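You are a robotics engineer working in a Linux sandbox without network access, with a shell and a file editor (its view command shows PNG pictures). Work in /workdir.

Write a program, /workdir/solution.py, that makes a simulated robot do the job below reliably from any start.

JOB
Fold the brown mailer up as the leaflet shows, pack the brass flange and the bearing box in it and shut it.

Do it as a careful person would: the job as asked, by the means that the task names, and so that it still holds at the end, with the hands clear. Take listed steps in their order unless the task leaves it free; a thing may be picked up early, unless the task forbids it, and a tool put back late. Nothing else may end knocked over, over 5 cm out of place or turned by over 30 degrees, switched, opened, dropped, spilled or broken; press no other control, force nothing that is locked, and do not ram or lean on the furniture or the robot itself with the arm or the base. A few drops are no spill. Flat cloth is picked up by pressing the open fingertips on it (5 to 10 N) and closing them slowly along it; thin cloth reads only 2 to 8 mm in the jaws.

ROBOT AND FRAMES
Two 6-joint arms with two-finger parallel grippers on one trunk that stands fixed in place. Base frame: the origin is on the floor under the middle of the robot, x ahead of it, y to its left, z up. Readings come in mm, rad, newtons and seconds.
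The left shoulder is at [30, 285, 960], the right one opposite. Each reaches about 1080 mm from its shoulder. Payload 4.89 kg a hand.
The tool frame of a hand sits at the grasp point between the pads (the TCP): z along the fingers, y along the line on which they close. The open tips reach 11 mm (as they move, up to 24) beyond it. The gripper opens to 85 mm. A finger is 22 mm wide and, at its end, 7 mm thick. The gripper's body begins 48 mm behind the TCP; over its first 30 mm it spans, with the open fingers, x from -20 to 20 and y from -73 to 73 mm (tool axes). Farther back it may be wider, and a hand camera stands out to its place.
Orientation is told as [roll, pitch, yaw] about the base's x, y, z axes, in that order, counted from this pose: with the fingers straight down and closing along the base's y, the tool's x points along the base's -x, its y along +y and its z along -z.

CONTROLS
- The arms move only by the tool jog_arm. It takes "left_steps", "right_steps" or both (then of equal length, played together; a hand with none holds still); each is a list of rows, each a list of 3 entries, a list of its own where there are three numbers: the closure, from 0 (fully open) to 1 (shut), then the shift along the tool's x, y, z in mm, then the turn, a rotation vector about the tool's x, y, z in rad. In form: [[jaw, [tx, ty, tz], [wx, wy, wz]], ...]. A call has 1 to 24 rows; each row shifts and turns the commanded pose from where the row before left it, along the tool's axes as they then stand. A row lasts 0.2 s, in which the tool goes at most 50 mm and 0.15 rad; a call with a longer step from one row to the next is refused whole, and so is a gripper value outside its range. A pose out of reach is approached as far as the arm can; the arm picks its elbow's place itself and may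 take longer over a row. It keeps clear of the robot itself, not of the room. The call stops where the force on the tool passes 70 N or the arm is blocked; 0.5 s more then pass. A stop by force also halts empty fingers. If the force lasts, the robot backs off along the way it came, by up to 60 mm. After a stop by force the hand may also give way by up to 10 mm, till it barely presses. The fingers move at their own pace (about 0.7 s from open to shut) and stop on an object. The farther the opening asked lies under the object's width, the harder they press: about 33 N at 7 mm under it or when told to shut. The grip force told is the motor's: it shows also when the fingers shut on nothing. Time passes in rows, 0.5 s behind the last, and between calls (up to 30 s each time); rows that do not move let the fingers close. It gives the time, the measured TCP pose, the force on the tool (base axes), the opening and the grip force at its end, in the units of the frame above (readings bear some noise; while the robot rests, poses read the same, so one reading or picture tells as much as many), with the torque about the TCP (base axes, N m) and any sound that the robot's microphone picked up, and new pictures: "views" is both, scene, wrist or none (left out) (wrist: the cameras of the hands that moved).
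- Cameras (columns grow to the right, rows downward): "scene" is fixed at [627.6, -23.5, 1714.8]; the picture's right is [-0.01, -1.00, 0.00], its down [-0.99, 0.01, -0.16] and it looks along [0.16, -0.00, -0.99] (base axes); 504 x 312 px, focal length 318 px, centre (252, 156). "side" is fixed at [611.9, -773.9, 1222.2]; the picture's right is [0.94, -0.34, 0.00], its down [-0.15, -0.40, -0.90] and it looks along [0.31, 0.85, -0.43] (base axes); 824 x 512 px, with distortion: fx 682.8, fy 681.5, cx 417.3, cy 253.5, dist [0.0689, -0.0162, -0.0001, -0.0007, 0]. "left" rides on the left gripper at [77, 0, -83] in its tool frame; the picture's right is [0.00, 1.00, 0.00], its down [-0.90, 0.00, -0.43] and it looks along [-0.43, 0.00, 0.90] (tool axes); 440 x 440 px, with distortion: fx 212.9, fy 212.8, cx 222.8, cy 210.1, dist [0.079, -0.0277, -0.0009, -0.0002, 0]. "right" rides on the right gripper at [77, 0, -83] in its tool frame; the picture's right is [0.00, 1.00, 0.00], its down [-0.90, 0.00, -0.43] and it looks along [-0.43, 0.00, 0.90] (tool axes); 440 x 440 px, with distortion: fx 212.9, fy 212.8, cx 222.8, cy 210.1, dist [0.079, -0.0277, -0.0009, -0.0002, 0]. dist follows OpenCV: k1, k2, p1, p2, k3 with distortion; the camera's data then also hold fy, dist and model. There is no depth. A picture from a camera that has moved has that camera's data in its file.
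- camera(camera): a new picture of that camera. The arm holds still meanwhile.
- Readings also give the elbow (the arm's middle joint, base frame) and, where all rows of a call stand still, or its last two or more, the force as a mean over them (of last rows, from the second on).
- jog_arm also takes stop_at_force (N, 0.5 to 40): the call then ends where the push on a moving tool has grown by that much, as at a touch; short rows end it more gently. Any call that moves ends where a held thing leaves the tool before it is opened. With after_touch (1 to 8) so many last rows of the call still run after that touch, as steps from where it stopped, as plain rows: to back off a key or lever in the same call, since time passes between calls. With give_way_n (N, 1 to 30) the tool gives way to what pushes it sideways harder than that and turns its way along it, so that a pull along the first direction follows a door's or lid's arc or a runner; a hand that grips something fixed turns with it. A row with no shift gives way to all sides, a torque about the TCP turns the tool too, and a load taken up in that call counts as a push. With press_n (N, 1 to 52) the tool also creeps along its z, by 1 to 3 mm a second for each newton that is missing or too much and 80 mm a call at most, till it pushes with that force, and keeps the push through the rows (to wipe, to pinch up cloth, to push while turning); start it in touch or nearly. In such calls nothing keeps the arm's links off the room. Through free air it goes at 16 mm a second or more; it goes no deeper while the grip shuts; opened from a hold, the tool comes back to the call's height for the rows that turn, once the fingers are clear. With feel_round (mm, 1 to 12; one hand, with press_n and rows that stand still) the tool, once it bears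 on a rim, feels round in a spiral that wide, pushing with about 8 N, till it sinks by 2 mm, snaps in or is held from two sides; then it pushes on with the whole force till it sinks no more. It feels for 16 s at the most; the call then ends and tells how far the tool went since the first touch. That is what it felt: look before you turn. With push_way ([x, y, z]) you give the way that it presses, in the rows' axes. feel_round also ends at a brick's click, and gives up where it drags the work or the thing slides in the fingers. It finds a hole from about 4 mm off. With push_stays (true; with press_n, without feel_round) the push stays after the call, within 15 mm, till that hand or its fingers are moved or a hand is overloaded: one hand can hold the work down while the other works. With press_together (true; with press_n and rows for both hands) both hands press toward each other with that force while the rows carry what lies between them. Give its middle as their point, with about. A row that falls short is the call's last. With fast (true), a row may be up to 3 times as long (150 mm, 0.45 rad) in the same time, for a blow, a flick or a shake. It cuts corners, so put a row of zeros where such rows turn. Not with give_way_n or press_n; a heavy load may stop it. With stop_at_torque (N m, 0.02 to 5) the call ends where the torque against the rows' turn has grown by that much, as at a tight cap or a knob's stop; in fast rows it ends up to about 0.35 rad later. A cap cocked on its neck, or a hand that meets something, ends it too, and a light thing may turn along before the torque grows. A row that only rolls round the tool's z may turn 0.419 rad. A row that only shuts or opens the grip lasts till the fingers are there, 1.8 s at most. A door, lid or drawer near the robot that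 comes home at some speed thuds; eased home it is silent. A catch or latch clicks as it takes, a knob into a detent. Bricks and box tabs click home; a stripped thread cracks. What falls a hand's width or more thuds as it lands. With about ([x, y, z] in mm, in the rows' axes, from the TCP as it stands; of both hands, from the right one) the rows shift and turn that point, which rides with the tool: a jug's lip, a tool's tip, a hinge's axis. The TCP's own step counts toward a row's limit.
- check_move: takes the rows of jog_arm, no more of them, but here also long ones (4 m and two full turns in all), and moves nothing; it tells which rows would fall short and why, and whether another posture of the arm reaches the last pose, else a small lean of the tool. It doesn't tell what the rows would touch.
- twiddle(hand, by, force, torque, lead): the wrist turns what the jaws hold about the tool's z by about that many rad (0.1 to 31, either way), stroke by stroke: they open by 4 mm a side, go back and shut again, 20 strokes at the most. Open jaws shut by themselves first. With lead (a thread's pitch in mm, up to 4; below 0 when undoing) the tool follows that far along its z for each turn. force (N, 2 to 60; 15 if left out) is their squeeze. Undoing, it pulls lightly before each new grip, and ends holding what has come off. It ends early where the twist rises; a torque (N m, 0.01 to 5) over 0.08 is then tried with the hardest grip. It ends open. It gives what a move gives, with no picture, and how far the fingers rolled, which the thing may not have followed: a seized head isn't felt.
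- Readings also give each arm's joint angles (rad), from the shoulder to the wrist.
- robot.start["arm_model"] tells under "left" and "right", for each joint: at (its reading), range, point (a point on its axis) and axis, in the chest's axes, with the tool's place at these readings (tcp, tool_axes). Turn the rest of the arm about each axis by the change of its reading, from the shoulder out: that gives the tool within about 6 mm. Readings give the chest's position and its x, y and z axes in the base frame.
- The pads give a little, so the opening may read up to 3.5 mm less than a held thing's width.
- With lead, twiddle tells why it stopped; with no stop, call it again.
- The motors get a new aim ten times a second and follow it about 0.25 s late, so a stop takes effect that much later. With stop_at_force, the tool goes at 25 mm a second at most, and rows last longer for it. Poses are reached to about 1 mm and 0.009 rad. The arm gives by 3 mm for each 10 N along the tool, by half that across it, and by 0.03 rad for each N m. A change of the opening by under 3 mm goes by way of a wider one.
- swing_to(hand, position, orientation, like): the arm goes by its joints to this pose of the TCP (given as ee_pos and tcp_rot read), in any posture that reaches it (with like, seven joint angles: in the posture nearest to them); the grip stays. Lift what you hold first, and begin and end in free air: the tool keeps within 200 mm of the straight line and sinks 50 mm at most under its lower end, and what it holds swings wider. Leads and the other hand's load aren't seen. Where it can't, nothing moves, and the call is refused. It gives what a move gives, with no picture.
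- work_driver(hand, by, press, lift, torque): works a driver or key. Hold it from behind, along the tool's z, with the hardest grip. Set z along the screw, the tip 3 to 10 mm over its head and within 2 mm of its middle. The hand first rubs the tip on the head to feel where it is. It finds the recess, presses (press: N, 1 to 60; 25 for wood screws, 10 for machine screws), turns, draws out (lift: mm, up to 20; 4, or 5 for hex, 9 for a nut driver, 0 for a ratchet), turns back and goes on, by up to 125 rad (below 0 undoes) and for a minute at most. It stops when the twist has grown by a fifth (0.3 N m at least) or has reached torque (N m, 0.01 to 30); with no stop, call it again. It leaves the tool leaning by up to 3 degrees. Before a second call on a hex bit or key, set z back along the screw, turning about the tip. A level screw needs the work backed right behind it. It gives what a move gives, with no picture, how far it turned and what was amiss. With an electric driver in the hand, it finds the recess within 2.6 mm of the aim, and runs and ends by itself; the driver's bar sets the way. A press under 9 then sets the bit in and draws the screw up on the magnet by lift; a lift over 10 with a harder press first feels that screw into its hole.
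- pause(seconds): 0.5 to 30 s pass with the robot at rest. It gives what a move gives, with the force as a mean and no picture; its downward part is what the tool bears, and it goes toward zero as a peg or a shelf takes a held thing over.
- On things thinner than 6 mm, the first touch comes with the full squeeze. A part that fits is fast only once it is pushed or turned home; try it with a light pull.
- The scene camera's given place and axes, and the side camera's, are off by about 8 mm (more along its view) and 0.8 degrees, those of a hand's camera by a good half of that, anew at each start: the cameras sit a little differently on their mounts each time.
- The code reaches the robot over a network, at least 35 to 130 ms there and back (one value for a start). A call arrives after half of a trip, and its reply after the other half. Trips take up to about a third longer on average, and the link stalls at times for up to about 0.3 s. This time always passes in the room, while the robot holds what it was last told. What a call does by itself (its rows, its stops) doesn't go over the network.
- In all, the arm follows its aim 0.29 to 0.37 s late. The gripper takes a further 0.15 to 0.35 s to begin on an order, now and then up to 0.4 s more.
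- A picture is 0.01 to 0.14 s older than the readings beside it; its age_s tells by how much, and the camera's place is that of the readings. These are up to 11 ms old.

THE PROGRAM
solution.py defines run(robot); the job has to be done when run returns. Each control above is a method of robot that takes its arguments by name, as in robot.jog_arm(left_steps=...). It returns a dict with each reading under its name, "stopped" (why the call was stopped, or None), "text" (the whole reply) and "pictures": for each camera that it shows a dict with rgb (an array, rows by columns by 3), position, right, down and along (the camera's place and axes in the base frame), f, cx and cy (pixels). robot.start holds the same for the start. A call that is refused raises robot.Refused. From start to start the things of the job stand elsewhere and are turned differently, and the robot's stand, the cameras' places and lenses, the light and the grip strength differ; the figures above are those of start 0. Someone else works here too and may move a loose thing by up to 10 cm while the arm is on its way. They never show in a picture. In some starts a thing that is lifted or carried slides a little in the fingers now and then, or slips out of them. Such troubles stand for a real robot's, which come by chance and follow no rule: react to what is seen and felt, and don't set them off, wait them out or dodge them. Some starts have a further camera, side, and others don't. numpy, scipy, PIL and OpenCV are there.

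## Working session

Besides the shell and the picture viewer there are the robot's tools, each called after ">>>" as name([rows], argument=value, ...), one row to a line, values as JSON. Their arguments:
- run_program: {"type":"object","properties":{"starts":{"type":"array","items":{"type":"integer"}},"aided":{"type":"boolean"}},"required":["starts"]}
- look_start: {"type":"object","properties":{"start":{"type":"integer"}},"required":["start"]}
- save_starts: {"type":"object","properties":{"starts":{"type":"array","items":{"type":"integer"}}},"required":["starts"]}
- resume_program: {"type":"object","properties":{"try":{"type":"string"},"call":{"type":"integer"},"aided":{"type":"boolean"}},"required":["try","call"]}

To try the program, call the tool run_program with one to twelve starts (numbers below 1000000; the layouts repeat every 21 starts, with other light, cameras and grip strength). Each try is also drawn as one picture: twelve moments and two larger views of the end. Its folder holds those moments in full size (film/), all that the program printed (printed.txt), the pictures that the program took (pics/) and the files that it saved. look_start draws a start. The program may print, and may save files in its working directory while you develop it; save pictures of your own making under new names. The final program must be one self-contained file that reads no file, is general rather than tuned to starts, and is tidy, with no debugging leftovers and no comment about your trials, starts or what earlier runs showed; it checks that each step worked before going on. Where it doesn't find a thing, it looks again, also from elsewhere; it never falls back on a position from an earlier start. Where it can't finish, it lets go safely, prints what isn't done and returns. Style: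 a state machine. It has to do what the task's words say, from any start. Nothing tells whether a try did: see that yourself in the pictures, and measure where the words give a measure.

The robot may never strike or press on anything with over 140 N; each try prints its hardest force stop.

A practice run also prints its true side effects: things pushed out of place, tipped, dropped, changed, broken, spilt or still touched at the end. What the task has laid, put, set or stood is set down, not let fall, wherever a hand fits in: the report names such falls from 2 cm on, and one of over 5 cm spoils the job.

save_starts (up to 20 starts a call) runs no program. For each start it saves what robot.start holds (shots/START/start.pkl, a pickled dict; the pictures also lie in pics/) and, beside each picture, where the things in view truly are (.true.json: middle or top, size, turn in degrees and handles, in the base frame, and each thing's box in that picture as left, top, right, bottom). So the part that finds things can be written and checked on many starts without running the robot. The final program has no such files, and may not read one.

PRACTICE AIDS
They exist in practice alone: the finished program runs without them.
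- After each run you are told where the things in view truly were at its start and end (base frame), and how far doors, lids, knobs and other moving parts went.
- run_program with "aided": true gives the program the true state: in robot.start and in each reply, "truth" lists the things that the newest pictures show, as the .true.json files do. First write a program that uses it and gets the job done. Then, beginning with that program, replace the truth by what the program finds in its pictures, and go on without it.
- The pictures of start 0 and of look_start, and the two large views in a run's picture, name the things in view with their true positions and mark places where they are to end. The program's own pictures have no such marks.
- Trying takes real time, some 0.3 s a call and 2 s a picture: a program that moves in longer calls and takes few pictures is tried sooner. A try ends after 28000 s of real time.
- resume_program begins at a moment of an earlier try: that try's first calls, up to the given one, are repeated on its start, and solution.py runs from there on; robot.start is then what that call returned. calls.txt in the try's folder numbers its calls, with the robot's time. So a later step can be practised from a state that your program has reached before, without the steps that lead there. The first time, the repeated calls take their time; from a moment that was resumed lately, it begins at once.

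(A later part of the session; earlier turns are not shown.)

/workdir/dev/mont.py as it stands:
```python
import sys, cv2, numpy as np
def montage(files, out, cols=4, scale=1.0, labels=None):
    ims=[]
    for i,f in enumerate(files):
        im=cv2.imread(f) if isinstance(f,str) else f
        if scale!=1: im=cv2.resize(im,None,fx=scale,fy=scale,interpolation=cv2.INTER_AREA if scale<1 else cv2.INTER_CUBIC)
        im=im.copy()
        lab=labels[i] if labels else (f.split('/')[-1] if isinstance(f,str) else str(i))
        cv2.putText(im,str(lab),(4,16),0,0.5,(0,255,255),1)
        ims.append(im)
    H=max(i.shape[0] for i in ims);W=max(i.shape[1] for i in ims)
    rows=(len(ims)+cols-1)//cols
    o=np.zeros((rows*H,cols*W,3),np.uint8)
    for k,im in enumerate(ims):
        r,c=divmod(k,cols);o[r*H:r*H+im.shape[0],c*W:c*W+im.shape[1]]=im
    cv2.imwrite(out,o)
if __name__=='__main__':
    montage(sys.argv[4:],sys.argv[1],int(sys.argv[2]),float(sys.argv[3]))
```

View /workdir/view/a.png

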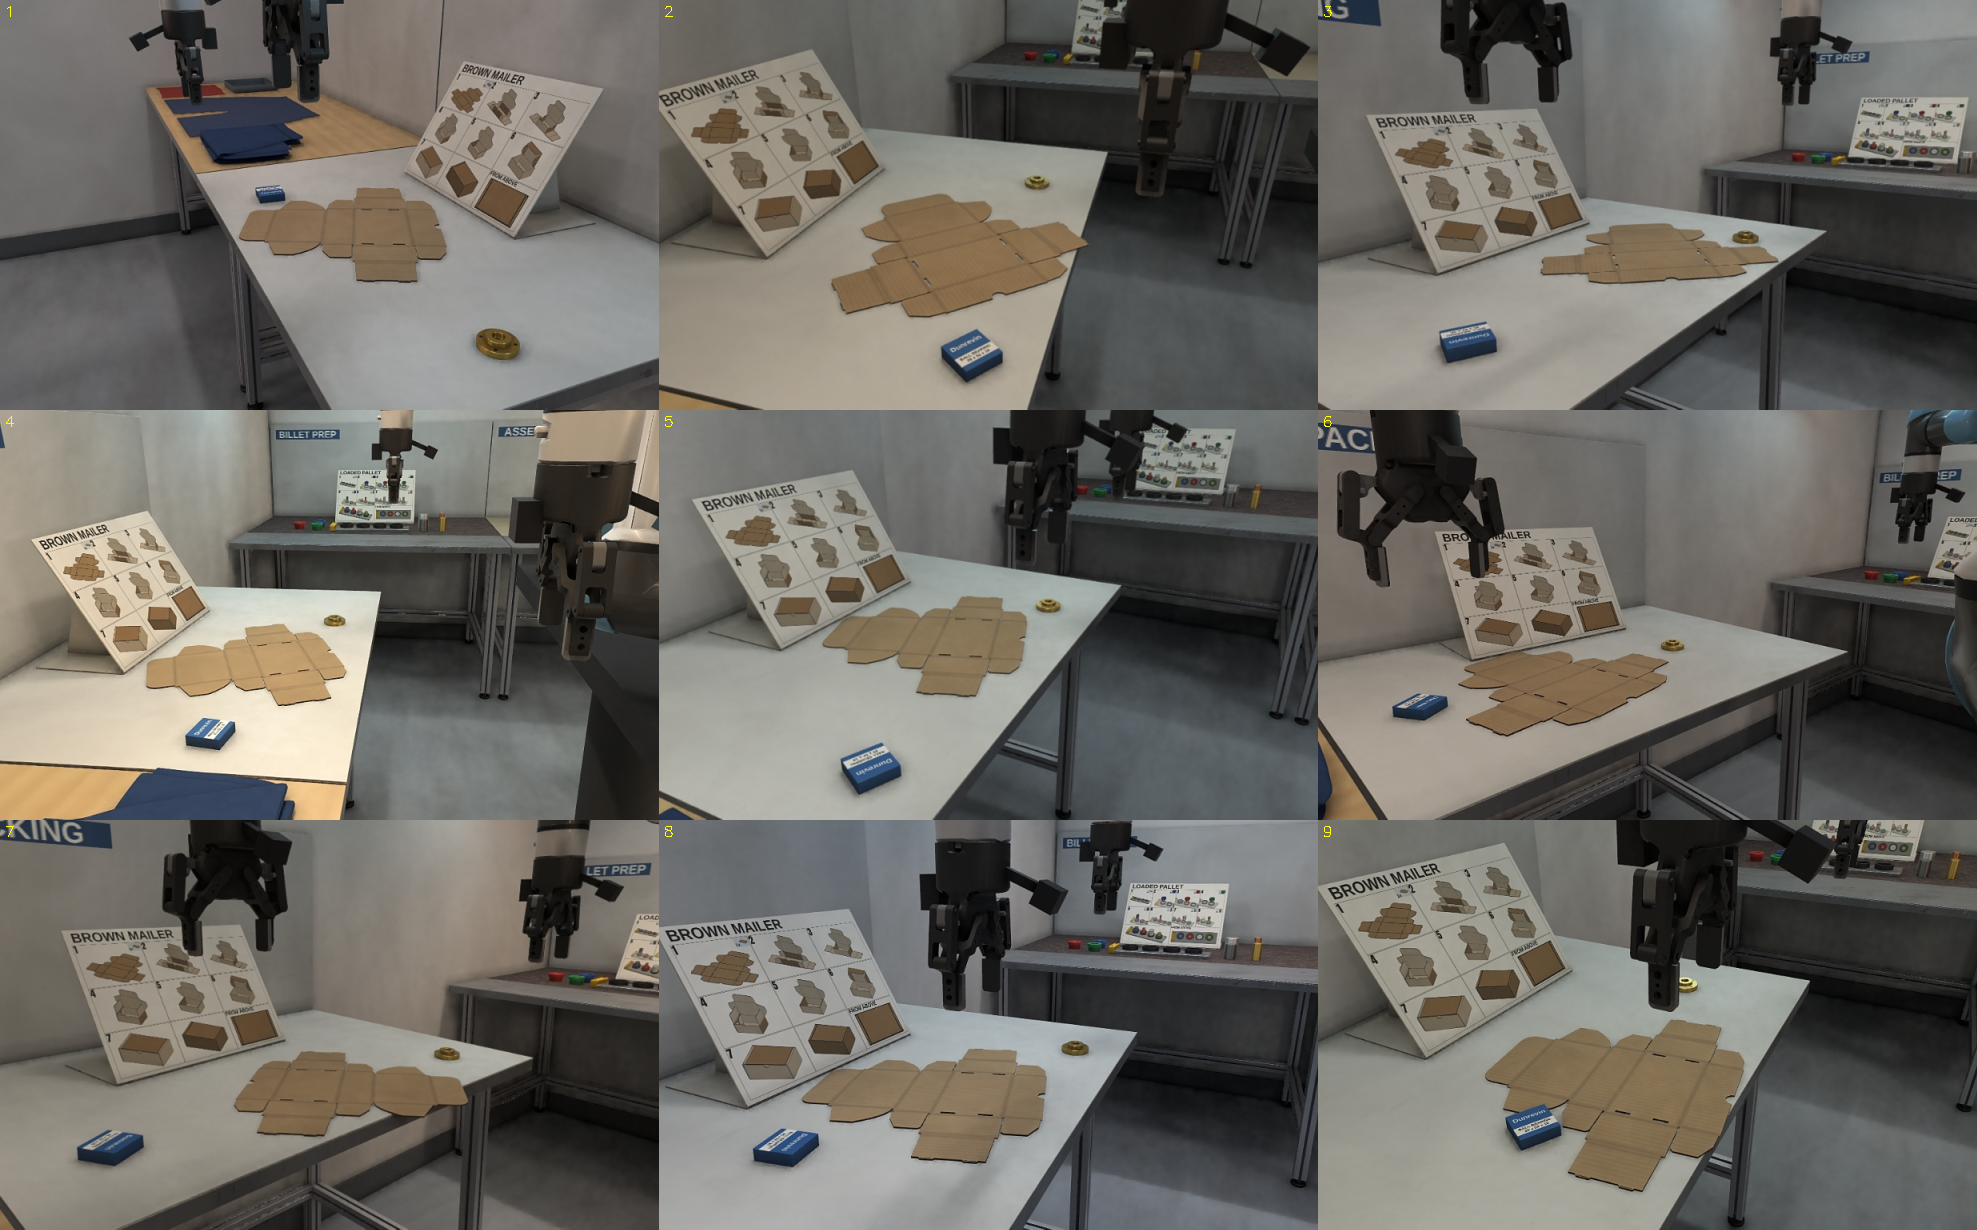

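```bash
cd /workdir; cat > dev/lib0.py <<'E'
import math
import numpy as np
import cv2
from scipy.spatial.transform import Rotation as Rot

R_DOWN = np.diag([-1.0, 1.0, -1.0])
def V(*a): return np.array(a, float)
def unit(v):
    v = np.asarray(v, float); return v / np.linalg.norm(v)
def rot(axis, deg): return Rot.from_rotvec(unit(axis) * math.radians(deg)).as_matrix()
def rpy2R(r): return Rot.from_euler('xyz', r).as_matrix() @ R_DOWN
def R2rpy(R): return Rot.from_matrix(R @ R_DOWN.T).as_euler('xyz')

class Rig:
    def __init__(s, robot):
        s.r = robot; s.last = robot.start; s.cmd = {}; s.jaw = {}
        for h in ('left', 'right'):
            s.cmd[h] = s.pose(h); s.jaw[h] = float(np.clip(1 - s.last[h + '_grip_width'] / 85, 0, 1))
        s.n = 0
    def pose(s, h): return V(*s.last[h + '_ee_pos']), rpy2R(s.last[h + '_tcp_rot'])
    def force(s, h): return V(*s.last[h + '_contact_force'])
    def take(s, r):
        s.last = {**s.last, **r}; return r
    def move(s, step=45, turn=0.14, views='none', hold=0, **kw):
        opts = {k: v for k, v in kw.items() if k not in ('left', 'right')}
        paths = {h: kw[h] for h in ('left', 'right') if h in kw}
        N = len(next(iter(paths.values())))
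        rows = {h: [] for h in paths}; cur = {h: (*s.cmd[h], s.jaw[h]) for h in paths}; poses = {h: [] for h in paths}
        for i in range(N):
            n = 1; tg = {}
            for h in paths:
                p, R, j = paths[h][i]
                p = cur[h][0] if p is None else np.asarray(p, float); R = cur[h][1] if R is None else R; j = cur[h][2] if j is None else j
                w = Rot.from_matrix(cur[h][1].T @ R).as_rotvec(); tg[h] = (p, R, j, w)
                n = max(n, math.ceil(np.linalg.norm(p - cur[h][0]) / step - 1e-6), math.ceil(np.linalg.norm(w) / turn - 1e-6))
            for h in paths:
                p, R, j, w = tg[h]; p0, R0, j0 = cur[h]
                for k in range(n):
                    Rk = R0 @ Rot.from_rotvec(w * k / n).as_matrix()
                    rows[h].append([float(j), (Rk.T @ (p - p0) / n).tolist(), (w / n).tolist()])
                    poses[h].append((p0 + (p - p0) * (k + 1) / n, R0 @ Rot.from_rotvec(w * (k + 1) / n).as_matrix()))
                cur[h] = (p, R, j)
        for h in paths:
            for k in range(hold):
                rows[h].append([float(cur[h][2]), [0, 0, 0], [0, 0, 0]]); poses[h].append(cur[h][:2])
        M = len(next(iter(rows.values())))
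        for a in range(0, M, 24):
            b = min(a + 24, M)
            r = s.take(s.r.jog_arm(**{h + '_steps': rows[h][a:b] for h in paths}, views=views if b == M else 'none', **opts))
            for h in paths:
                s.jaw[h] = rows[h][b - 1][0]; s.cmd[h] = poses[h][b - 1]
            if r['stopped']:
                print('STOPPED', r['stopped'])
                for h in paths: s.cmd[h] = s.pose(h)
                break
        return r
    def rep(s, tag=''):
        o = f"{tag} t={s.last['clock']:.1f}"
        for h in ('left', 'right'):
            p, R = s.pose(h)
            o += f" | {h[0]} p={np.round(p,1)} e={np.round(p-s.cmd[h][0],1)} a={np.degrees(Rot.from_matrix(R@s.cmd[h][1].T).magnitude()):.1f} F={s.force(h)} w={s.last[h+'_grip_width']}"
        print(o)
E
cat > dev/e1.py <<'E'
def run(robot):
    g = Rig(robot)
    print(robot.start['truth'])
    for y in (60, -80, -210):
        h = 'left' if y > -100 else 'right'
        if h == 'right': g.move(left=[(V(550, 350, 1000), R_DOWN, 0)])
        for (x, z, a) in ((1010, 1080, 75), (960, 960, 70)):
            R = rot([0, 1, 0], -a + 15) @ R_DOWN
            g.move(**{h: [(V(x + 90, y, z + 10), R, 0)]}); g.rep()
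            r = robot.camera(camera=h)
    print(r['text'])
    g.move(right=[(V(650, -350, 1000), R_DOWN, 0)])
    c, yaw = V(730, -39, 741), -14
    Q = rot([0, 0, 1], yaw)
    for (u, v) in ((-50, 130), (-50, -130), (-50, 0), (100, 100), (100, -100), (230, 0), (20,0)):
        R = Q @ rot([0, 1, 0], 25.4 - 25.4) @ R_DOWN
        cam = c + Q @ V(u, v, 170)
        g.move(left=[(cam - R @ V(77, 0, -83), R, 0)]); g.rep()
        r = robot.camera(camera='left')
    r = g.move(left=[(V(600, 300, 900), R_DOWN, 1)], views='both'); print(r['text']); print(r.keys())
E
cat dev/lib0.py dev/e1.py > solution.py
```

```text
(no output)
```

>>> run_program(starts=[0], aided=true)

```text
start 0: the program ran to its end; ended at 36 s after 29 calls; force stops 0; side effects: none; picture: runs/002_start0/film.png
truly, at the start (base frame, mm): brown mailer middle [730.0, -39.0, 741.0], turned -104.0 degrees; brass flange middle [863.0, -244.0, 748.0], turned -62.0 degrees; brown mailer inside top [734.0, -40.0, 743.0], turned -104.0 degrees; bearing box middle [905.0, 182.0, 749.0], turned 33.0 degrees; brown mailer left front ear middle [675.0, 86.0, 741.0], turned to -0.0 degrees (shut 90.0, open 0.0); brown mailer front wall middle [649.0, -19.0, 741.0], turned to -0.0 degrees (shut 90.0, open 0.0); brown mailer left wall top middle [765.0, 108.0, 741.0], turned to 0.0 degrees (shut 90.0, open 0.0); brown mailer left inner wall middle [773.0, 139.0, 741.0], turned to 0.0 degrees (shut 90.0, open 0.0); brown mailer left outer wall middle [757.0, 76.0, 741.0], turned to -0.0 degrees (shut 90.0, open 0.0); brown mailer right inner wall middle [687.0, -217.0, 741.0], turned to 0.0 degrees (shut 90.0, open 0.0); brown mailer right wall top middle [695.0, -186.0, 741.0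], turned to 0.0 degrees (shut 90.0, open 0.0); brown mailer right front ear middle [625.0, -125.0, 741.0], turned to -0.0 degrees (shut 90.0, open 0.0); brown mailer right outer wall middle [702.0, -154.0, 741.0], turned to -0.0 degrees (shut 90.0, open 0.0); brown mailer left back ear middle [835.0, 48.0, 741.0], turned to 0.0 degrees (shut 90.0, open 0.0); brown mailer right back ear middle [784.0, -164.0, 741.0], turned to 0.0 degrees (shut 90.0, open 0.0); brown mailer back wall middle [811.0, -58.0, 741.0], turned to -0.0 degrees (shut 90.0, open 0.0)
truly, at the end (base frame, mm): brown mailer middle [730.0, -39.0, 741.0], turned -104.0 degrees; brass flange middle [863.0, -244.0, 748.0], turned -62.0 degrees; brown mailer inside top [734.0, -40.0, 743.0], turned -104.0 degrees; bearing box middle [905.0, 182.0, 749.0], turned 33.0 degrees; brown mailer right inner wall middle [687.0, -217.0, 741.0], turned to 0.0 degrees (shut 90.0, open 0.0); brown mailer right wall top middle [695.0, -186.0, 741.0], turned to 0.0 degrees (shut 90.0, open 0.0); brown mailer right outer wall middle [702.0, -154.0, 741.0], turned to -0.0 degrees (shut 90.0, open 0.0); brown mailer right front ear middle [625.0, -125.0, 741.0], turned to -0.0 degrees (shut 90.0, open 0.0); brown mailer right back ear middle [784.0, -164.0, 741.0], turned to 0.0 degrees (shut 90.0, open 0.0); brown mailer right lid wing middle [868.0, -173.0, 741.0], turned to 0.0 degrees (shut 90.0, open 0.0); brown mailer left front ear middle [675.0, 86.0, 741.0], turned to -0.0 degrees (shut 90.0, open 0.0); brown mailer front wall middle [649.0, -19.0, 741.0], turned to -0.0 degrees (shut 90.0, open 0.0); brown mailer back wall middle [811.0, -58.0, 741.0], turned to -0.0 degrees (shut 90.0, open 0.0); brown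 mailer lid middle [891.0, -78.0, 741.0], turned to -0.0 degrees (shut 90.0, open 0.0)
truly, parts that move: brown mailer left front ear turns from 90 (shut) to 0 (open) degrees: -0 at the start, -0 to -0 on the way, -0 at the end; brown mailer front wall turns from 90 (shut) to 0 (open) degrees: -0 at the start, -0 to -0 on the way, -0 at the end; brown mailer left wall top turns from 90 (shut) to 0 (open) degrees: 0 at the start, 0 to 0 on the way, 0 at the end; brown mailer left inner wall turns from 90 (shut) to 0 (open) degrees: 0 at the start, 0 to 0 on the way, 0 at the end; brown mailer left outer wall turns from 90 (shut) to 0 (open) degrees: -0 at the start, -0 to -0 on the way, -0 at the end; brown mailer right inner wall turns from 90 (shut) to 0 (open) degrees: 0 at the start, 0 to 0 on the way, 0 at the end; brown mailer right wall top turns from 90 (shut) to 0 (open) degrees: 0 at the start, 0 to 0 on the way, 0 at the end; brown mailer right front ear turns from 90 (shut) to 0 (open) degrees: -0 at the start, -0 to -0 on the way, -0 at the end
5.0 | r p=[1048.1 -211.8  971.1] e=[-1.9 -1.8  1.1] a=0.2 F=[-0.4 -0.1 -0.2] w=85.2
taken
 t=22.4 | l p=[678.7 158.2 804.3] e=[-108.9   77.6  -23.7] a=7.5 F=[ 0.4  0.4 -0.1] w=85.0 | r p=[ 649.3 -348.9 1000.1] e=[-0.7  1.1  0.1] a=0.1 F=[ 0.7  0.  -0.6] w=85.2
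 t=24.4 | l p=[613.8 -93.5 816.4] e=[-110.9   78.2  -11.6] a=7.2 F=[-0.3 -0.1  0.5] w=85.0 | r p=[ 649.3 -348.6 1000.2] e=[-0.7  1.4  0.2] a=0.1 F=[ 0.9 -0.1  0. ] w=85.2
 t=26.1 | l p=[647.4  34.3 808.9] e=[-108.8   79.8  -19.1] a=7.3 F=[-0.5 -0.6  0.1] w=85.0 | r p=[ 649.4 -348.3 1000.3] e=[-0.6  1.7  0.3] a=0.1 F=[-0.4  0.1  0.1] w=85.2
 t=27.9 | l p=[816.7  93.5 786.9] e=[-109.2   78.3  -41.1] a=7.4 F=[-0.6  0.3  0.1] w=85.0 | r p=[ 649.4 -348.6 1000.3] e=[-0.6  1.4  0.3] a=0.1 F=[-0.5 -0.9  0.4] w=85.2
 t=29.8 | l p=[ 769.7 -102.4  792.3] e=[-107.9   76.4  -35.7] a=7.2 F=[-0.1 -1.2  0.3] w=85.0 | r p=[ 649.4 -348.6 1000.2] e=[-0.6  1.4  0.2] a=0.1 F=[ 0.3 -0.2  0. ] w=85.2
 t=30.9 | l p=[802.  -86.2 788. ] e=[-225.9   27.1  -40. ] a=7.1 F=[ 0.5  0.3 -0.1] w=85.0 | r p=[ 649.5 -348.4 1000.1] e=[-0.5  1.6  0.1] a=0.1 F=[0.9 0.5 0. ] w=85.2
 t=33.0 | l p=[600.8 -34.6 815. ] e=[-223.3   27.9  -13. ] a=6.9 F=[ 0.8 -0.3  1. ] w=85.0 | r p=[ 649.4 -348.3 1000.3] e=[-0.6  1.7  0.3] a=0.2 F=[-0.1 -1.   0.1] w=85.2
clock: 35.8
left_ee_pos: [388.2, 326.8, 910.8]
left_tcp_rot: [-0.009, 0.117, -0.005]
left_contact_force: [-0.5, 0.1, -0.3]
left_torque: [-0.04, 0.04, 0.01]
left_grip_width: 0.1
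left_finger_force: 26.4
left_joint angles: [-0.122, -0.202, 0.0, 2.349, 2.03, 1.576, -0.126]
left_elbow: [-25.2, 402.6, 1374.0]
right_ee_pos: [649.4, -348.3, 1000.3]
right_tcp_rot: [0.002, -0.002, -0.001]
right_contact_force: [0.3, 0.1, 0.1]
right_torque: [0.01, -0.03, 0.0]
right_grip_width: 85.2
right_finger_force: 0.1
right_joint angles: [-0.108, 0.257, 0.0, 1.649, 1.906, 1.569, -0.106]
right_elbow: [166.9, -423.9, 1370.8]
left joints allow a turn about the tool's z of: [2.793, -3.142]
chest position: [-0.0, 0.1, 959.9]
chest axes: [[1.0, 0.0001, 0.0], [-0.0001, 1.0, 0.0], [0.0, 0.0, 1.0]]
dict_keys(['stopped', 'text', 'clock', 'left_ee_pos', 'left_tcp_rot', 'left_contact_force', 'left_torque', 'left_grip_width', 'left_finger_force', 'left_joint angles', 'left_elbow', 'right_ee_pos', 'right_tcp_rot', 'right_contact_force', 'right_torque', 'right_grip_width', 'right_finger_force', 'right_joint angles', 'right_elbow', "left joints allow a turn about the tool's z of", 'chest position', 'chest axes', 'truth', 'pictures'])
```

```bash
cd /workdir; R=runs/002_start0; ls $R $R/pics $R/film; tail -n +2 $R/printed.txt | head -8; cut -c1-300 $R/calls.txt | head -30; python3 dev/mont.py view/a.png 4 1.1 $(ls $R/pics/*.png | head -16)
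```

```text
runs/002_start0:
calls.txt
film
film.png
pics
printed.txt
solution.py

runs/002_start0/film:
00_0s.png
01_5s.png
02_5s.png
03_12s.png
04_20s.png
05_20s.png
06_26s.png
07_26s.png
08_33s.png
09_36s.png
10_36s.png
11_36s.png

runs/002_start0/pics:
000_left.json
000_left.png
000_right.json
000_right.png
000_scene.json
000_scene.png
000_side.json
000_side.png
002_left.json
002_left.png
005_left.json
005_left.png
007_left.json
007_left.png
009_left.json
009_left.png
013_right.json
013_right.png
015_right.json
015_right.png
019_left.json
019_left.png
021_left.json
021_left.png
024_left.json
024_left.png
026_left.json
026_left.png
028_left.json
028_left.png
030_left.json
030_left.png
033_left.json
033_left.png
034_left.json
034_left.png
034_scene.json
034_scene.png
 t=3.5 | l p=[1050.9   70.3 1080.5] e=[-49.1  10.3  -9.5] a=5.1 F=[ 0.7 -0.1  0.4] w=85.0 | r p=[ 550.6 -299.7 1055.4] e=[0.1 0.1 0. ] a=0.0 F=[-0.6 -0.3 -0.2] w=85.2
 t=5.1 | l p=[989.9  72.1 964.4] e=[-60.1  12.1  -5.6] a=4.7 F=[-0.5 -0.4 -0.4] w=85.0 | r p=[ 550.5 -299.8 1055.4] e=[0. 0. 0.] a=0.0 F=[-0.4  0.9  0.3] w=85.2
 t=6.6 | l p=[1022.8   -3.8 1024.3] e=[-77.2  76.2 -65.7] a=7.4 F=[-0.1  0.5 -1. ] w=85.0 | r p=[ 550.6 -300.  1055.4] e=[ 0.1 -0.2  0. ] a=0.0 F=[ 0.1 -0.3  0.5] w=85.2
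 t=8.2 | l p=[956.8  -4.5 910.8] e=[-93.2  75.5 -59.2] a=6.9 F=[0.3 0.  0.2] w=85.0 | r p=[ 550.5 -299.7 1055.5] e=[0.  0.1 0.1] a=0.0 F=[-0.6  0.1 -0.5] w=85.2
 t=15.4 | l p=[ 466.1  429.5 1004.1] e=[-83.9  79.5   4.1] a=7.2 F=[-0.2  0.6 -0.8] w=85.0 | r p=[1099.8 -210.4 1091.1] e=[-0.2 -0.4  1.1] a=0.3 F=[ 0.1 -0.1  0.7] w=85.2
 t=16.9 | l p=[ 466.   429.4 1004.1] e=[-84.   79.4   4.1] a=7.2 F=[1.  0.4 0.8] w=85.0 | r p=[1048.1 -211.8  971.1] e=[-1.9 -1.8  1.1] a=0.2 F=[-0.4 -0.1 -0.2] w=85.2
taken
 t=22.4 | l p=[678.7 158.2 804.3] e=[-108.9   77.6  -23.7] a=7.5 F=[ 0.4  0.4 -0.1] w=85.0 | r p=[ 649.3 -348.9 1000.1] e=[-0.7  1.1  0.1] a=0.1 F=[ 0.7  0.  -0.6] w=85.2
1 3.5 s jog_arm
2 3.6 s camera
3 5.1 s jog_arm
4 5.2 s camera
5 6.6 s jog_arm
6 6.7 s camera
7 8.2 s jog_arm
8 8.2 s camera
9 12.0 s jog_arm
10 15.4 s jog_arm
11 15.5 s camera
12 16.9 s jog_arm
13 17.0 s camera
14 19.8 s jog_arm
15 22.4 s jog_arm
16 22.4 s camera
17 24.4 s jog_arm
18 24.5 s camera
19 26.1 s jog_arm
20 26.1 s camera
21 27.9 s jog_arm
22 28.0 s camera
23 29.8 s jog_arm
24 29.9 s camera
25 30.9 s jog_arm
26 30.9 s camera
27 33.0 s jog_arm
28 33.0 s camera
29 35.8 s jog_arm
```

View /workdir/view/a.png

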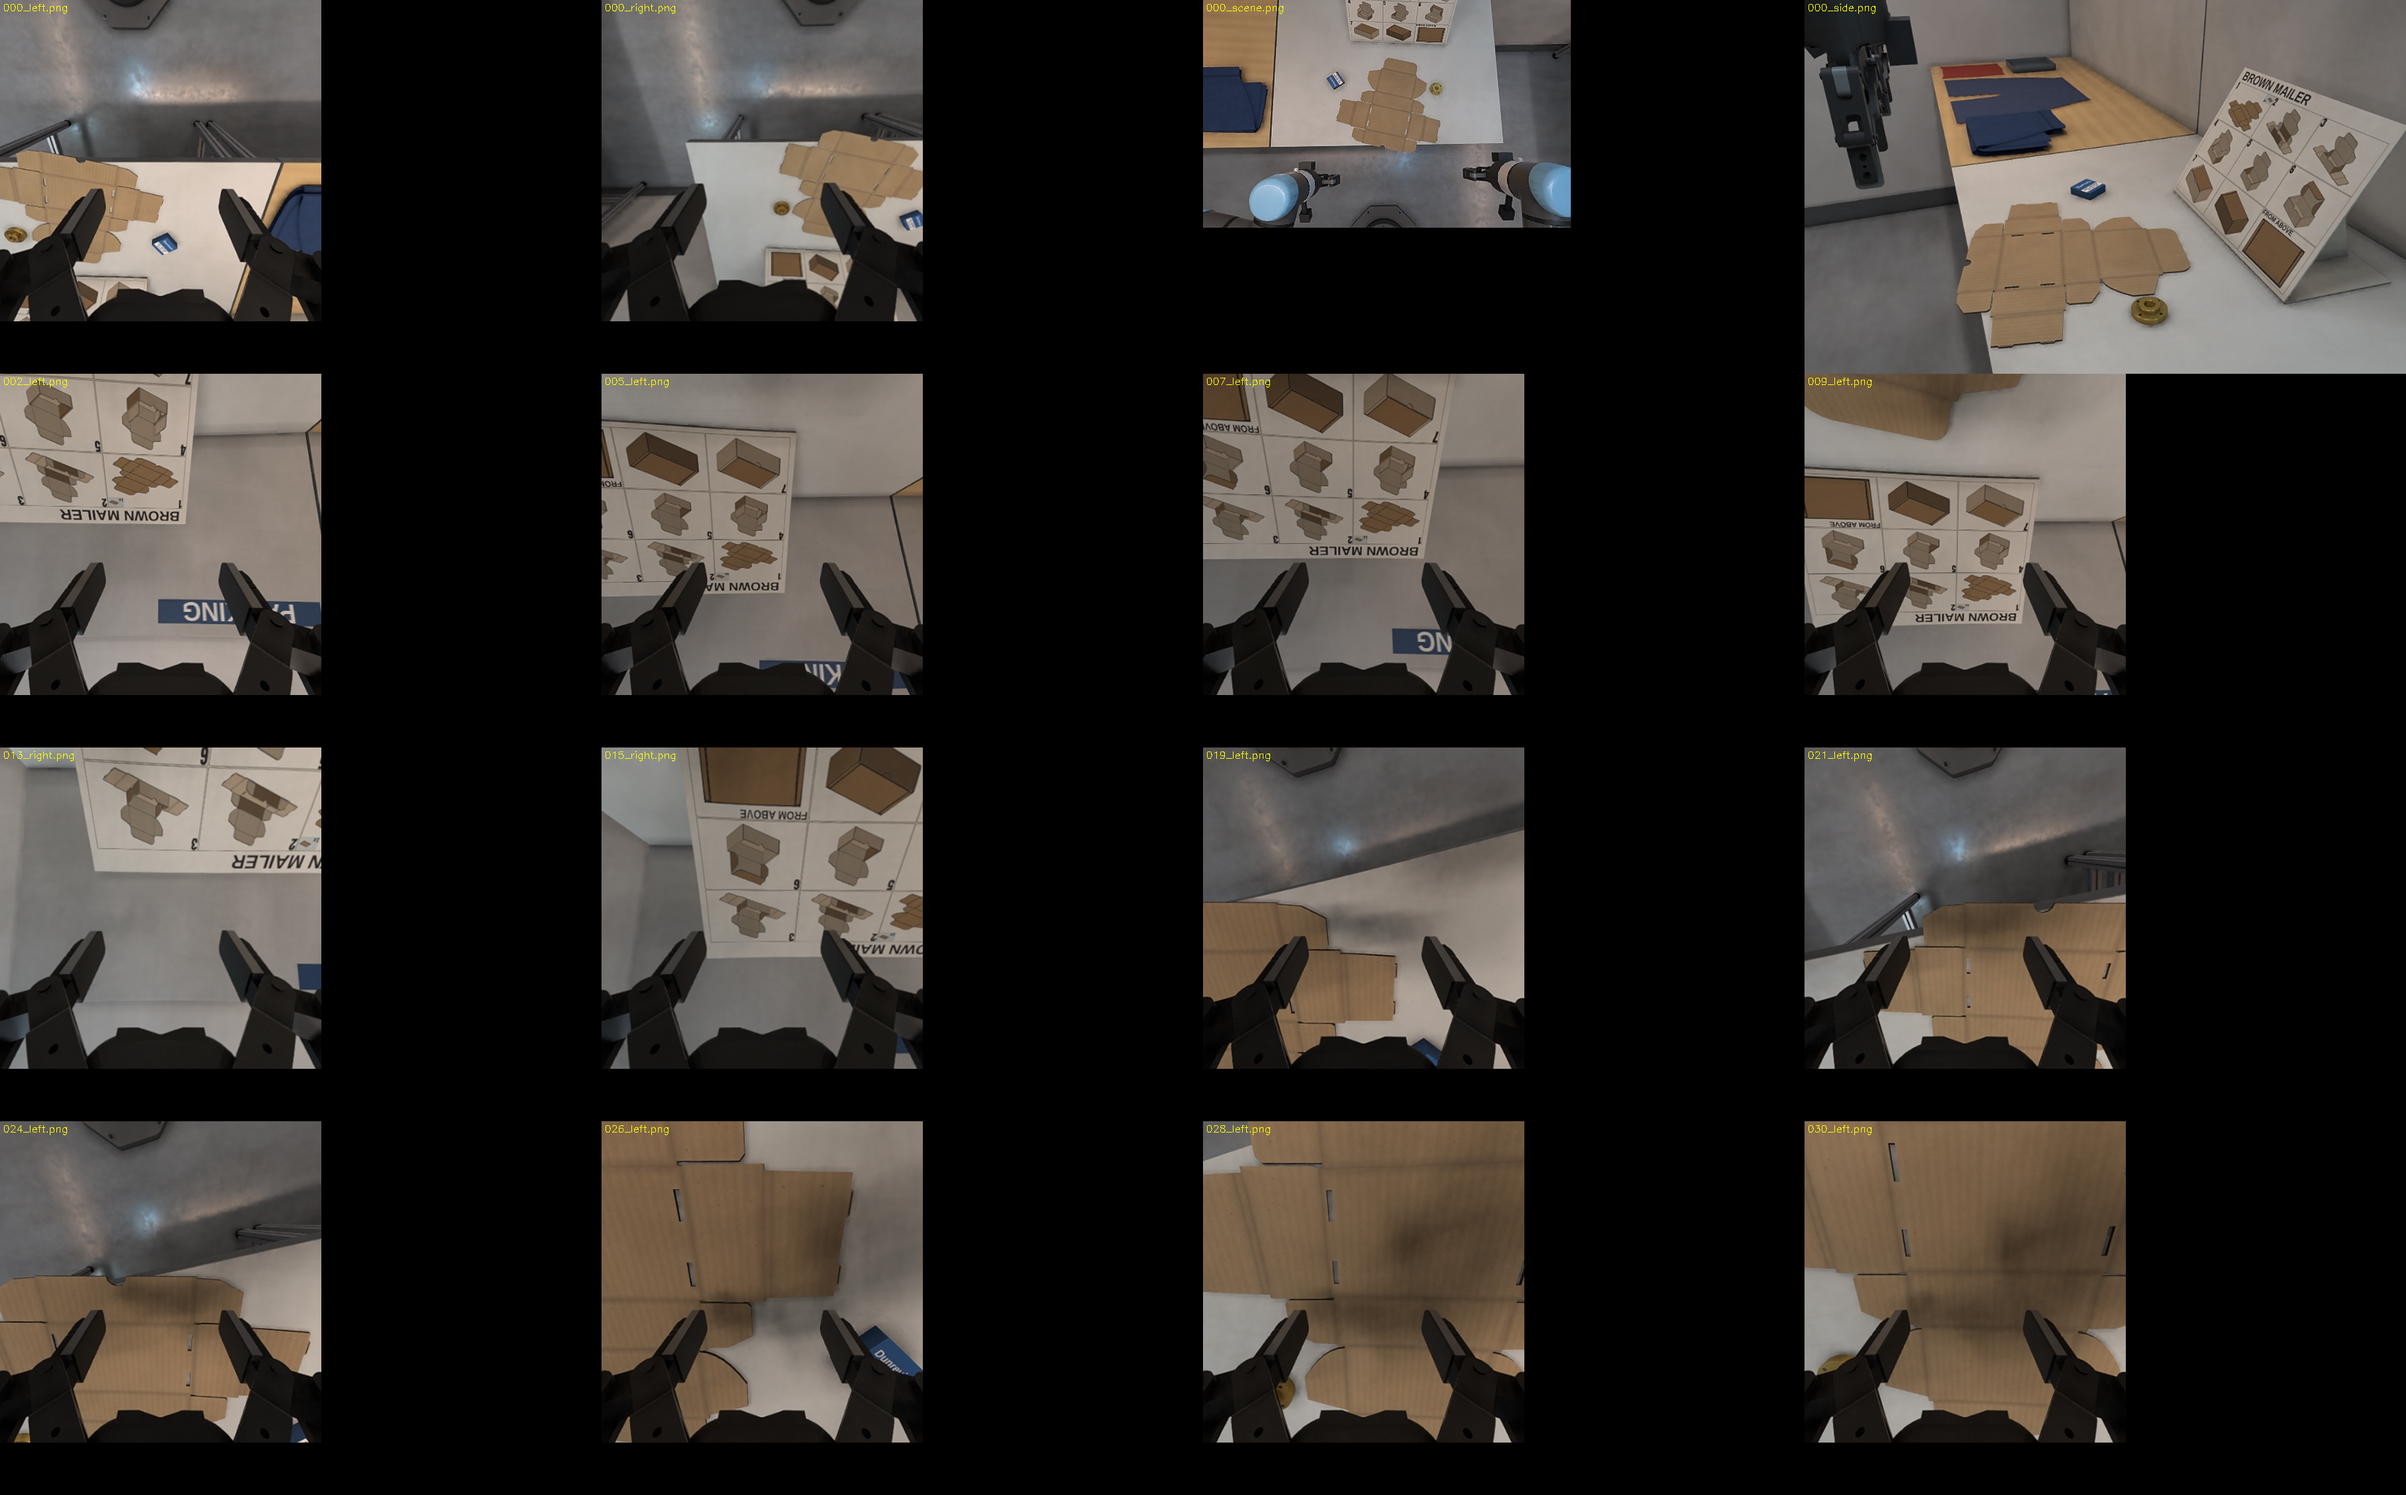

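```bash
cd /workdir; python3 - <<'E'
import cv2, numpy as np
R='runs/002_start0/pics/'
def crop(f,x0,y0,x1,y1,s):
    im=cv2.imread(R+f)[y0:y1,x0:x1][::-1,::-1]
    return cv2.resize(im,None,fx=s,fy=s,interpolation=cv2.INTER_CUBIC)
import sys; sys.path.insert(0,'dev')
from mont import *
montage([crop('002_left.png',0,0,270,200,3),crop('013_right.png',100,0,440,180,2.4),crop('015_right.png',120,0,440,270,2.3),crop('007_left.png',0,0,350,250,2.3)],'view/a.png',2,1)
E
```

```text
(no output)
```

View /workdir/view/a.png

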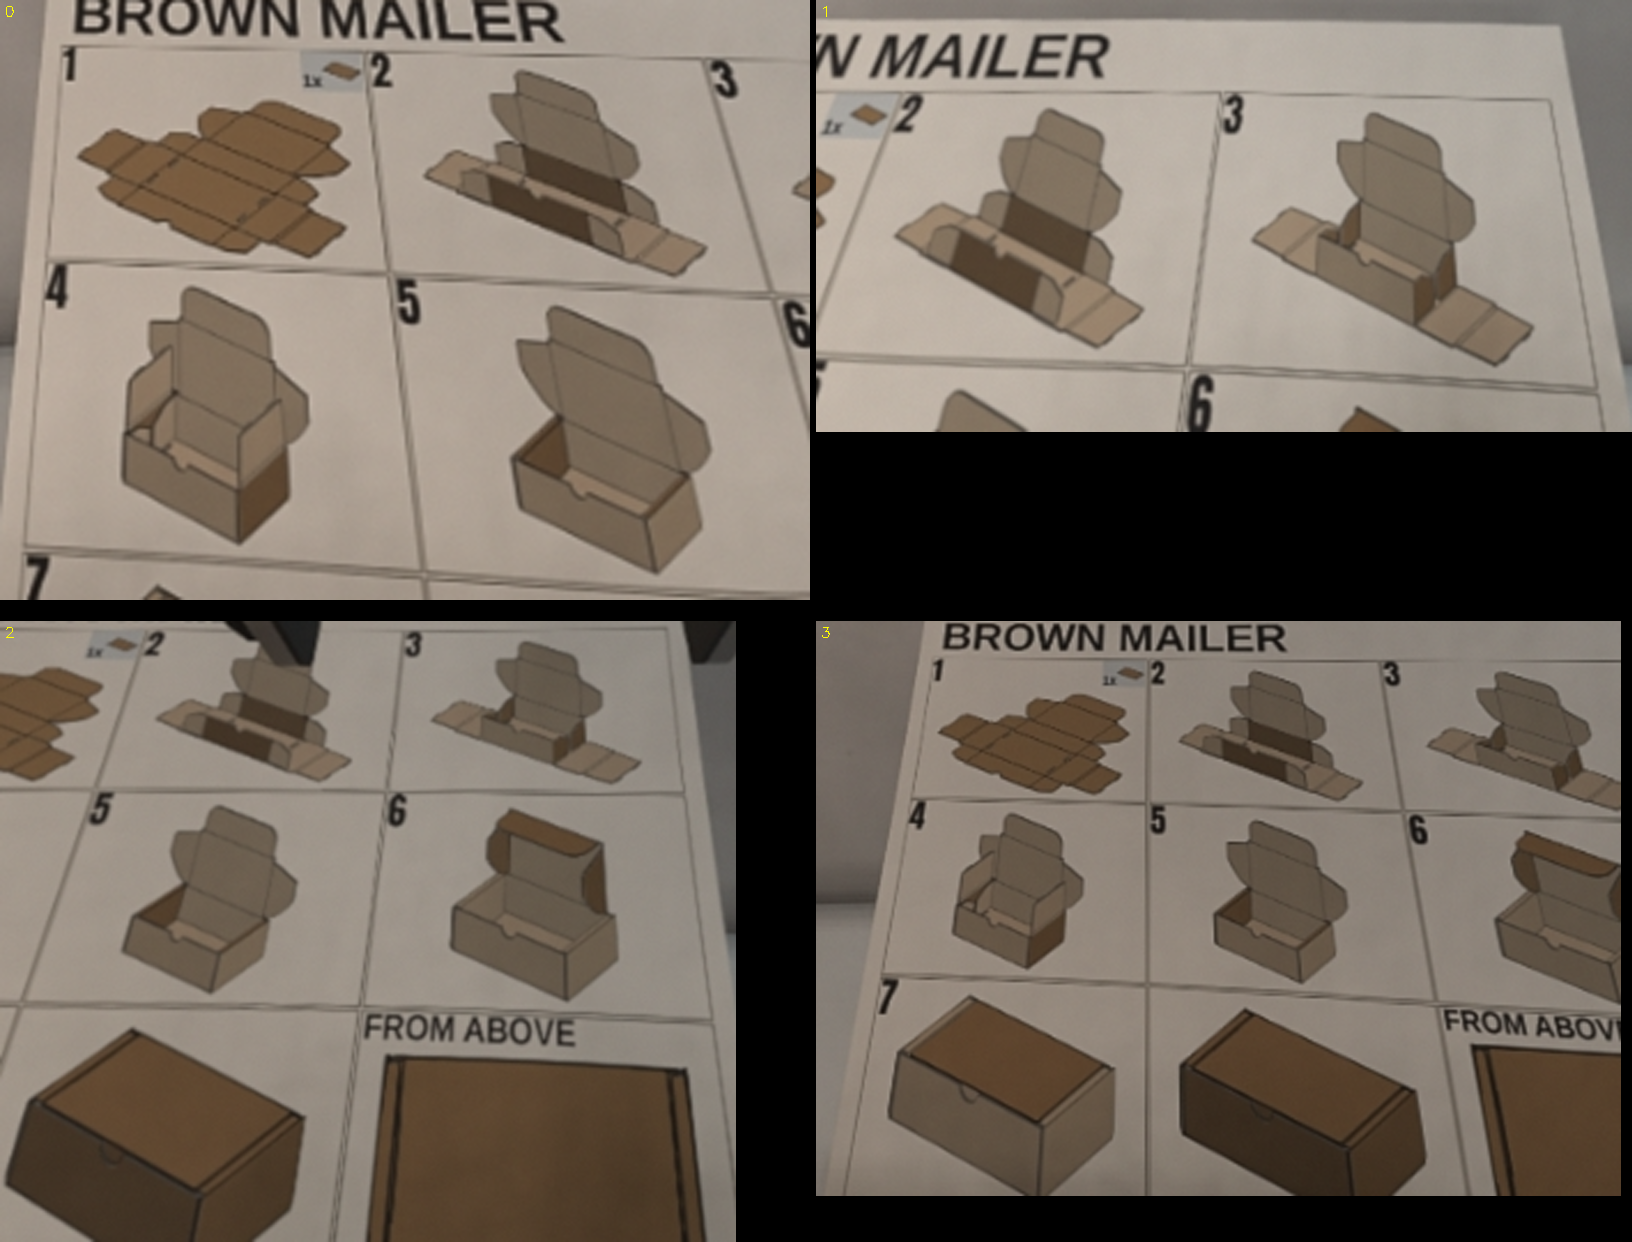

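```bash
cd /workdir; cat > dev/geo.py <<'E'
import json, glob, numpy as np, collections
D=collections.defaultdict(list)
for i in range(20):
    T={}
    for f in glob.glob(f'shots/{i}/pics/*.true.json'):
        for t in json.load(open(f))['things']: T[t['name']]=t
    m=T['brown mailer']; c=np.array(m['centre']); a=np.radians(m['yaw'])
    Q=np.array([[np.cos(a),np.sin(a),0],[-np.sin(a),np.cos(a),0],[0,0,1]])
    for n,t in T.items():
        if 'pivot' in t:
            D[n].append(np.r_[Q@(np.array(t['pivot'])-c),Q@(np.array(t['centre'])-c),Q@(np.array(t.get('handles',[c])[0])-c),Q@t['axis'],t['shut_open']])
np.set_printoptions(precision=1,suppress=True,linewidth=200)
for n in sorted(D): print(n[13:].ljust(20),len(D[n]),np.mean(D[n],0))
E
python3 dev/geo.py
cat > dev/e2.py <<'E'
def short(r):
    return ' ; '.join(l for l in r['text'].split('\n') if not any(k in l for k in ('joint', 'elbow', 'chest', 'right_')))
def run(robot):
    g = Rig(robot)
    c, yaw = V(730, -39, 741), -14
    Q = rot([0, 0, 1], yaw)
    g.move(right=[(V(550, -450, 1000), R_DOWN, 0)])
    for (u, v, z) in ((60, 110, 180), (60, -110, 180), (0, 0, 180), (170, 100, 180), (170, -100, 180), (260, 0, 180), (160, 0, 330)):
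        R = Q @ rot([0, 1, 0], 20) @ R_DOWN
        cam = c + Q @ V(u, v, z)
        r = g.move(left=[(cam - R @ V(77, 0, -83), R, 0)]); g.rep()
        if np.linalg.norm(g.pose('left')[0] - g.cmd['left'][0]) > 5: print(short(r)); g.cmd['left'] = g.pose('left')
        r = robot.camera(camera='left')
    g.move(left=[(V(700, 300, 850), R_DOWN, 1), (V(700, 300, 780), R_DOWN, 1)]); g.rep()
    r = g.move(left=[(V(700, 300, 740), R_DOWN, 1)], step=3, stop_at_force=5); print(short(r))
    for k in range(2):
        r = g.move(left=[(None, None, 1)], hold=3); g.rep('hold')
    for k in range(3):
        r = g.move(left=[(g.cmd['left'][0] - V(0, 0, 2), None, 1)], hold=3); g.rep('down2')
    for k in range(2):
        r = g.move(left=[(None, None, 1)], hold=3); g.rep('hold')
    r = g.move(right=[(V(550, -400, 1000), R_DOWN, 0)]); g.rep('other')
    r = g.move(left=[(g.cmd['left'][0] + V(10, 0, 0), None, 1)], step=2); g.rep('slide')
    r = g.move(left=[(g.cmd['left'][0] + V(0, 10, 0), None, 1)], step=2); g.rep('slide')
    r = g.move(left=[(g.cmd['left'][0] + V(0, 0, 30), None, 1)]); g.rep('up')
    for j in (0.75, 0.5, 0.25, 0):
        g.move(left=[(V(700, 300, 775), R_DOWN, j)], hold=4); g.rep()
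        r = g.move(left=[(V(700, 300, 740), R_DOWN, j)], step=2, stop_at_force=3); g.rep('touch %.2f' % j)
    # drag the blank
    g.move(left=[(V(700, 300, 850), R_DOWN, 0), (c + V(0, 0, 100), Q @ R_DOWN, 0), (c + V(0, 0, 25), None, 0)])
    r = g.move(left=[(c, None, 0)], step=2, stop_at_force=3); g.rep('touch card')
    r = g.move(left=[(None, None, 0)], hold=4, press_n=10, push_stays=True); print(short(r))
    g.cmd['left'] = g.pose('left')
    r = g.move(left=[(g.cmd['left'][0] + V(0, 30, 0), rot([0,0,1], 0) @ R_DOWN, 0)], step=5, turn=0.05, press_n=10, views='scene'); print(short(r)); g.rep()
    print([t for t in r['truth'] if t['name'] == 'brown mailer'], r['pictures'].keys())
E
cat dev/lib0.py dev/e2.py > solution.py
```

```text
back wall            15 [-0.1 54.1  0.   0.  83.9  0.   0.   0.   0.   1.  -0.   0.  90.   0. ]
front wall           18 [  0.1 -54.1   0.    0.1 -83.1   0.    0.    0.    0.   -1.    0.    0.   90.    0. ]
left back ear        14 [ -84.9   84.2    0.  -108.7   82.2    0.  -126.8   78.4    0.     0.     1.     0.    90.     0. ]
left front ear       14 [ -84.5  -84.3    0.  -108.5  -82.3    0.  -126.6  -78.3    0.    -0.     1.     0.    90.     0. ]
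left inner wall      12 [-153.8   -0.     0.  -183.1    0.1    0.  -204.4   -0.2    0.    -0.     1.     0.    90.     0. ]
left lid wing        12 [ -77.   163.8    0.   -98.4  166.2    0.  -118.8  176.9    0.     0.     1.     0.    90.     0. ]
left outer wall      13 [ -88.2    0.     0.  -117.9   -0.     0.     0.     0.     0.    -0.     1.     0.    90.     0. ]
left wall top        12 [-147.2   -0.2    0.  -150.8   -0.2    0.     0.     0.     0.    -0.     1.     0.    90.     0. ]
lid                  10 [  0.  113.1   0.    0.2 165.5   0.    0.    0.    0.    1.   -0.    0.   90.    0. ]
right back ear       10 [ 84.8  84.5   0.  108.5  82.2   0.  126.9  78.4   0.   -0.   -1.    0.   90.    0. ]
right front ear      14 [ 85.  -84.1   0.  108.7 -82.1   0.  127.  -78.1   0.   -0.   -1.    0.   90.    0. ]
right inner wall     13 [154.1   0.4   0.  183.2   0.3   0.  204.3   0.4   0.    0.   -1.    0.   90.    0. ]
right lid wing       9 [ 77.  163.8   0.   98.5 165.8   0.  119.1 176.7   0.   -0.   -1.    0.   90.    0. ]
right outer wall     14 [ 88.2   0.2   0.  117.9   0.3   0.    0.    0.    0.   -0.   -1.    0.   90.    0. ]
right wall top       14 [147.2   0.2   0.  150.8   0.2   0.    0.    0.    0.   -0.   -1.    0.   90.    0. ]
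tuck flap            9 [  0.1 217.6   0.    0.2 243.7   0.    0.2 261.7   0.    1.   -0.    0.   90.    0. ]
```

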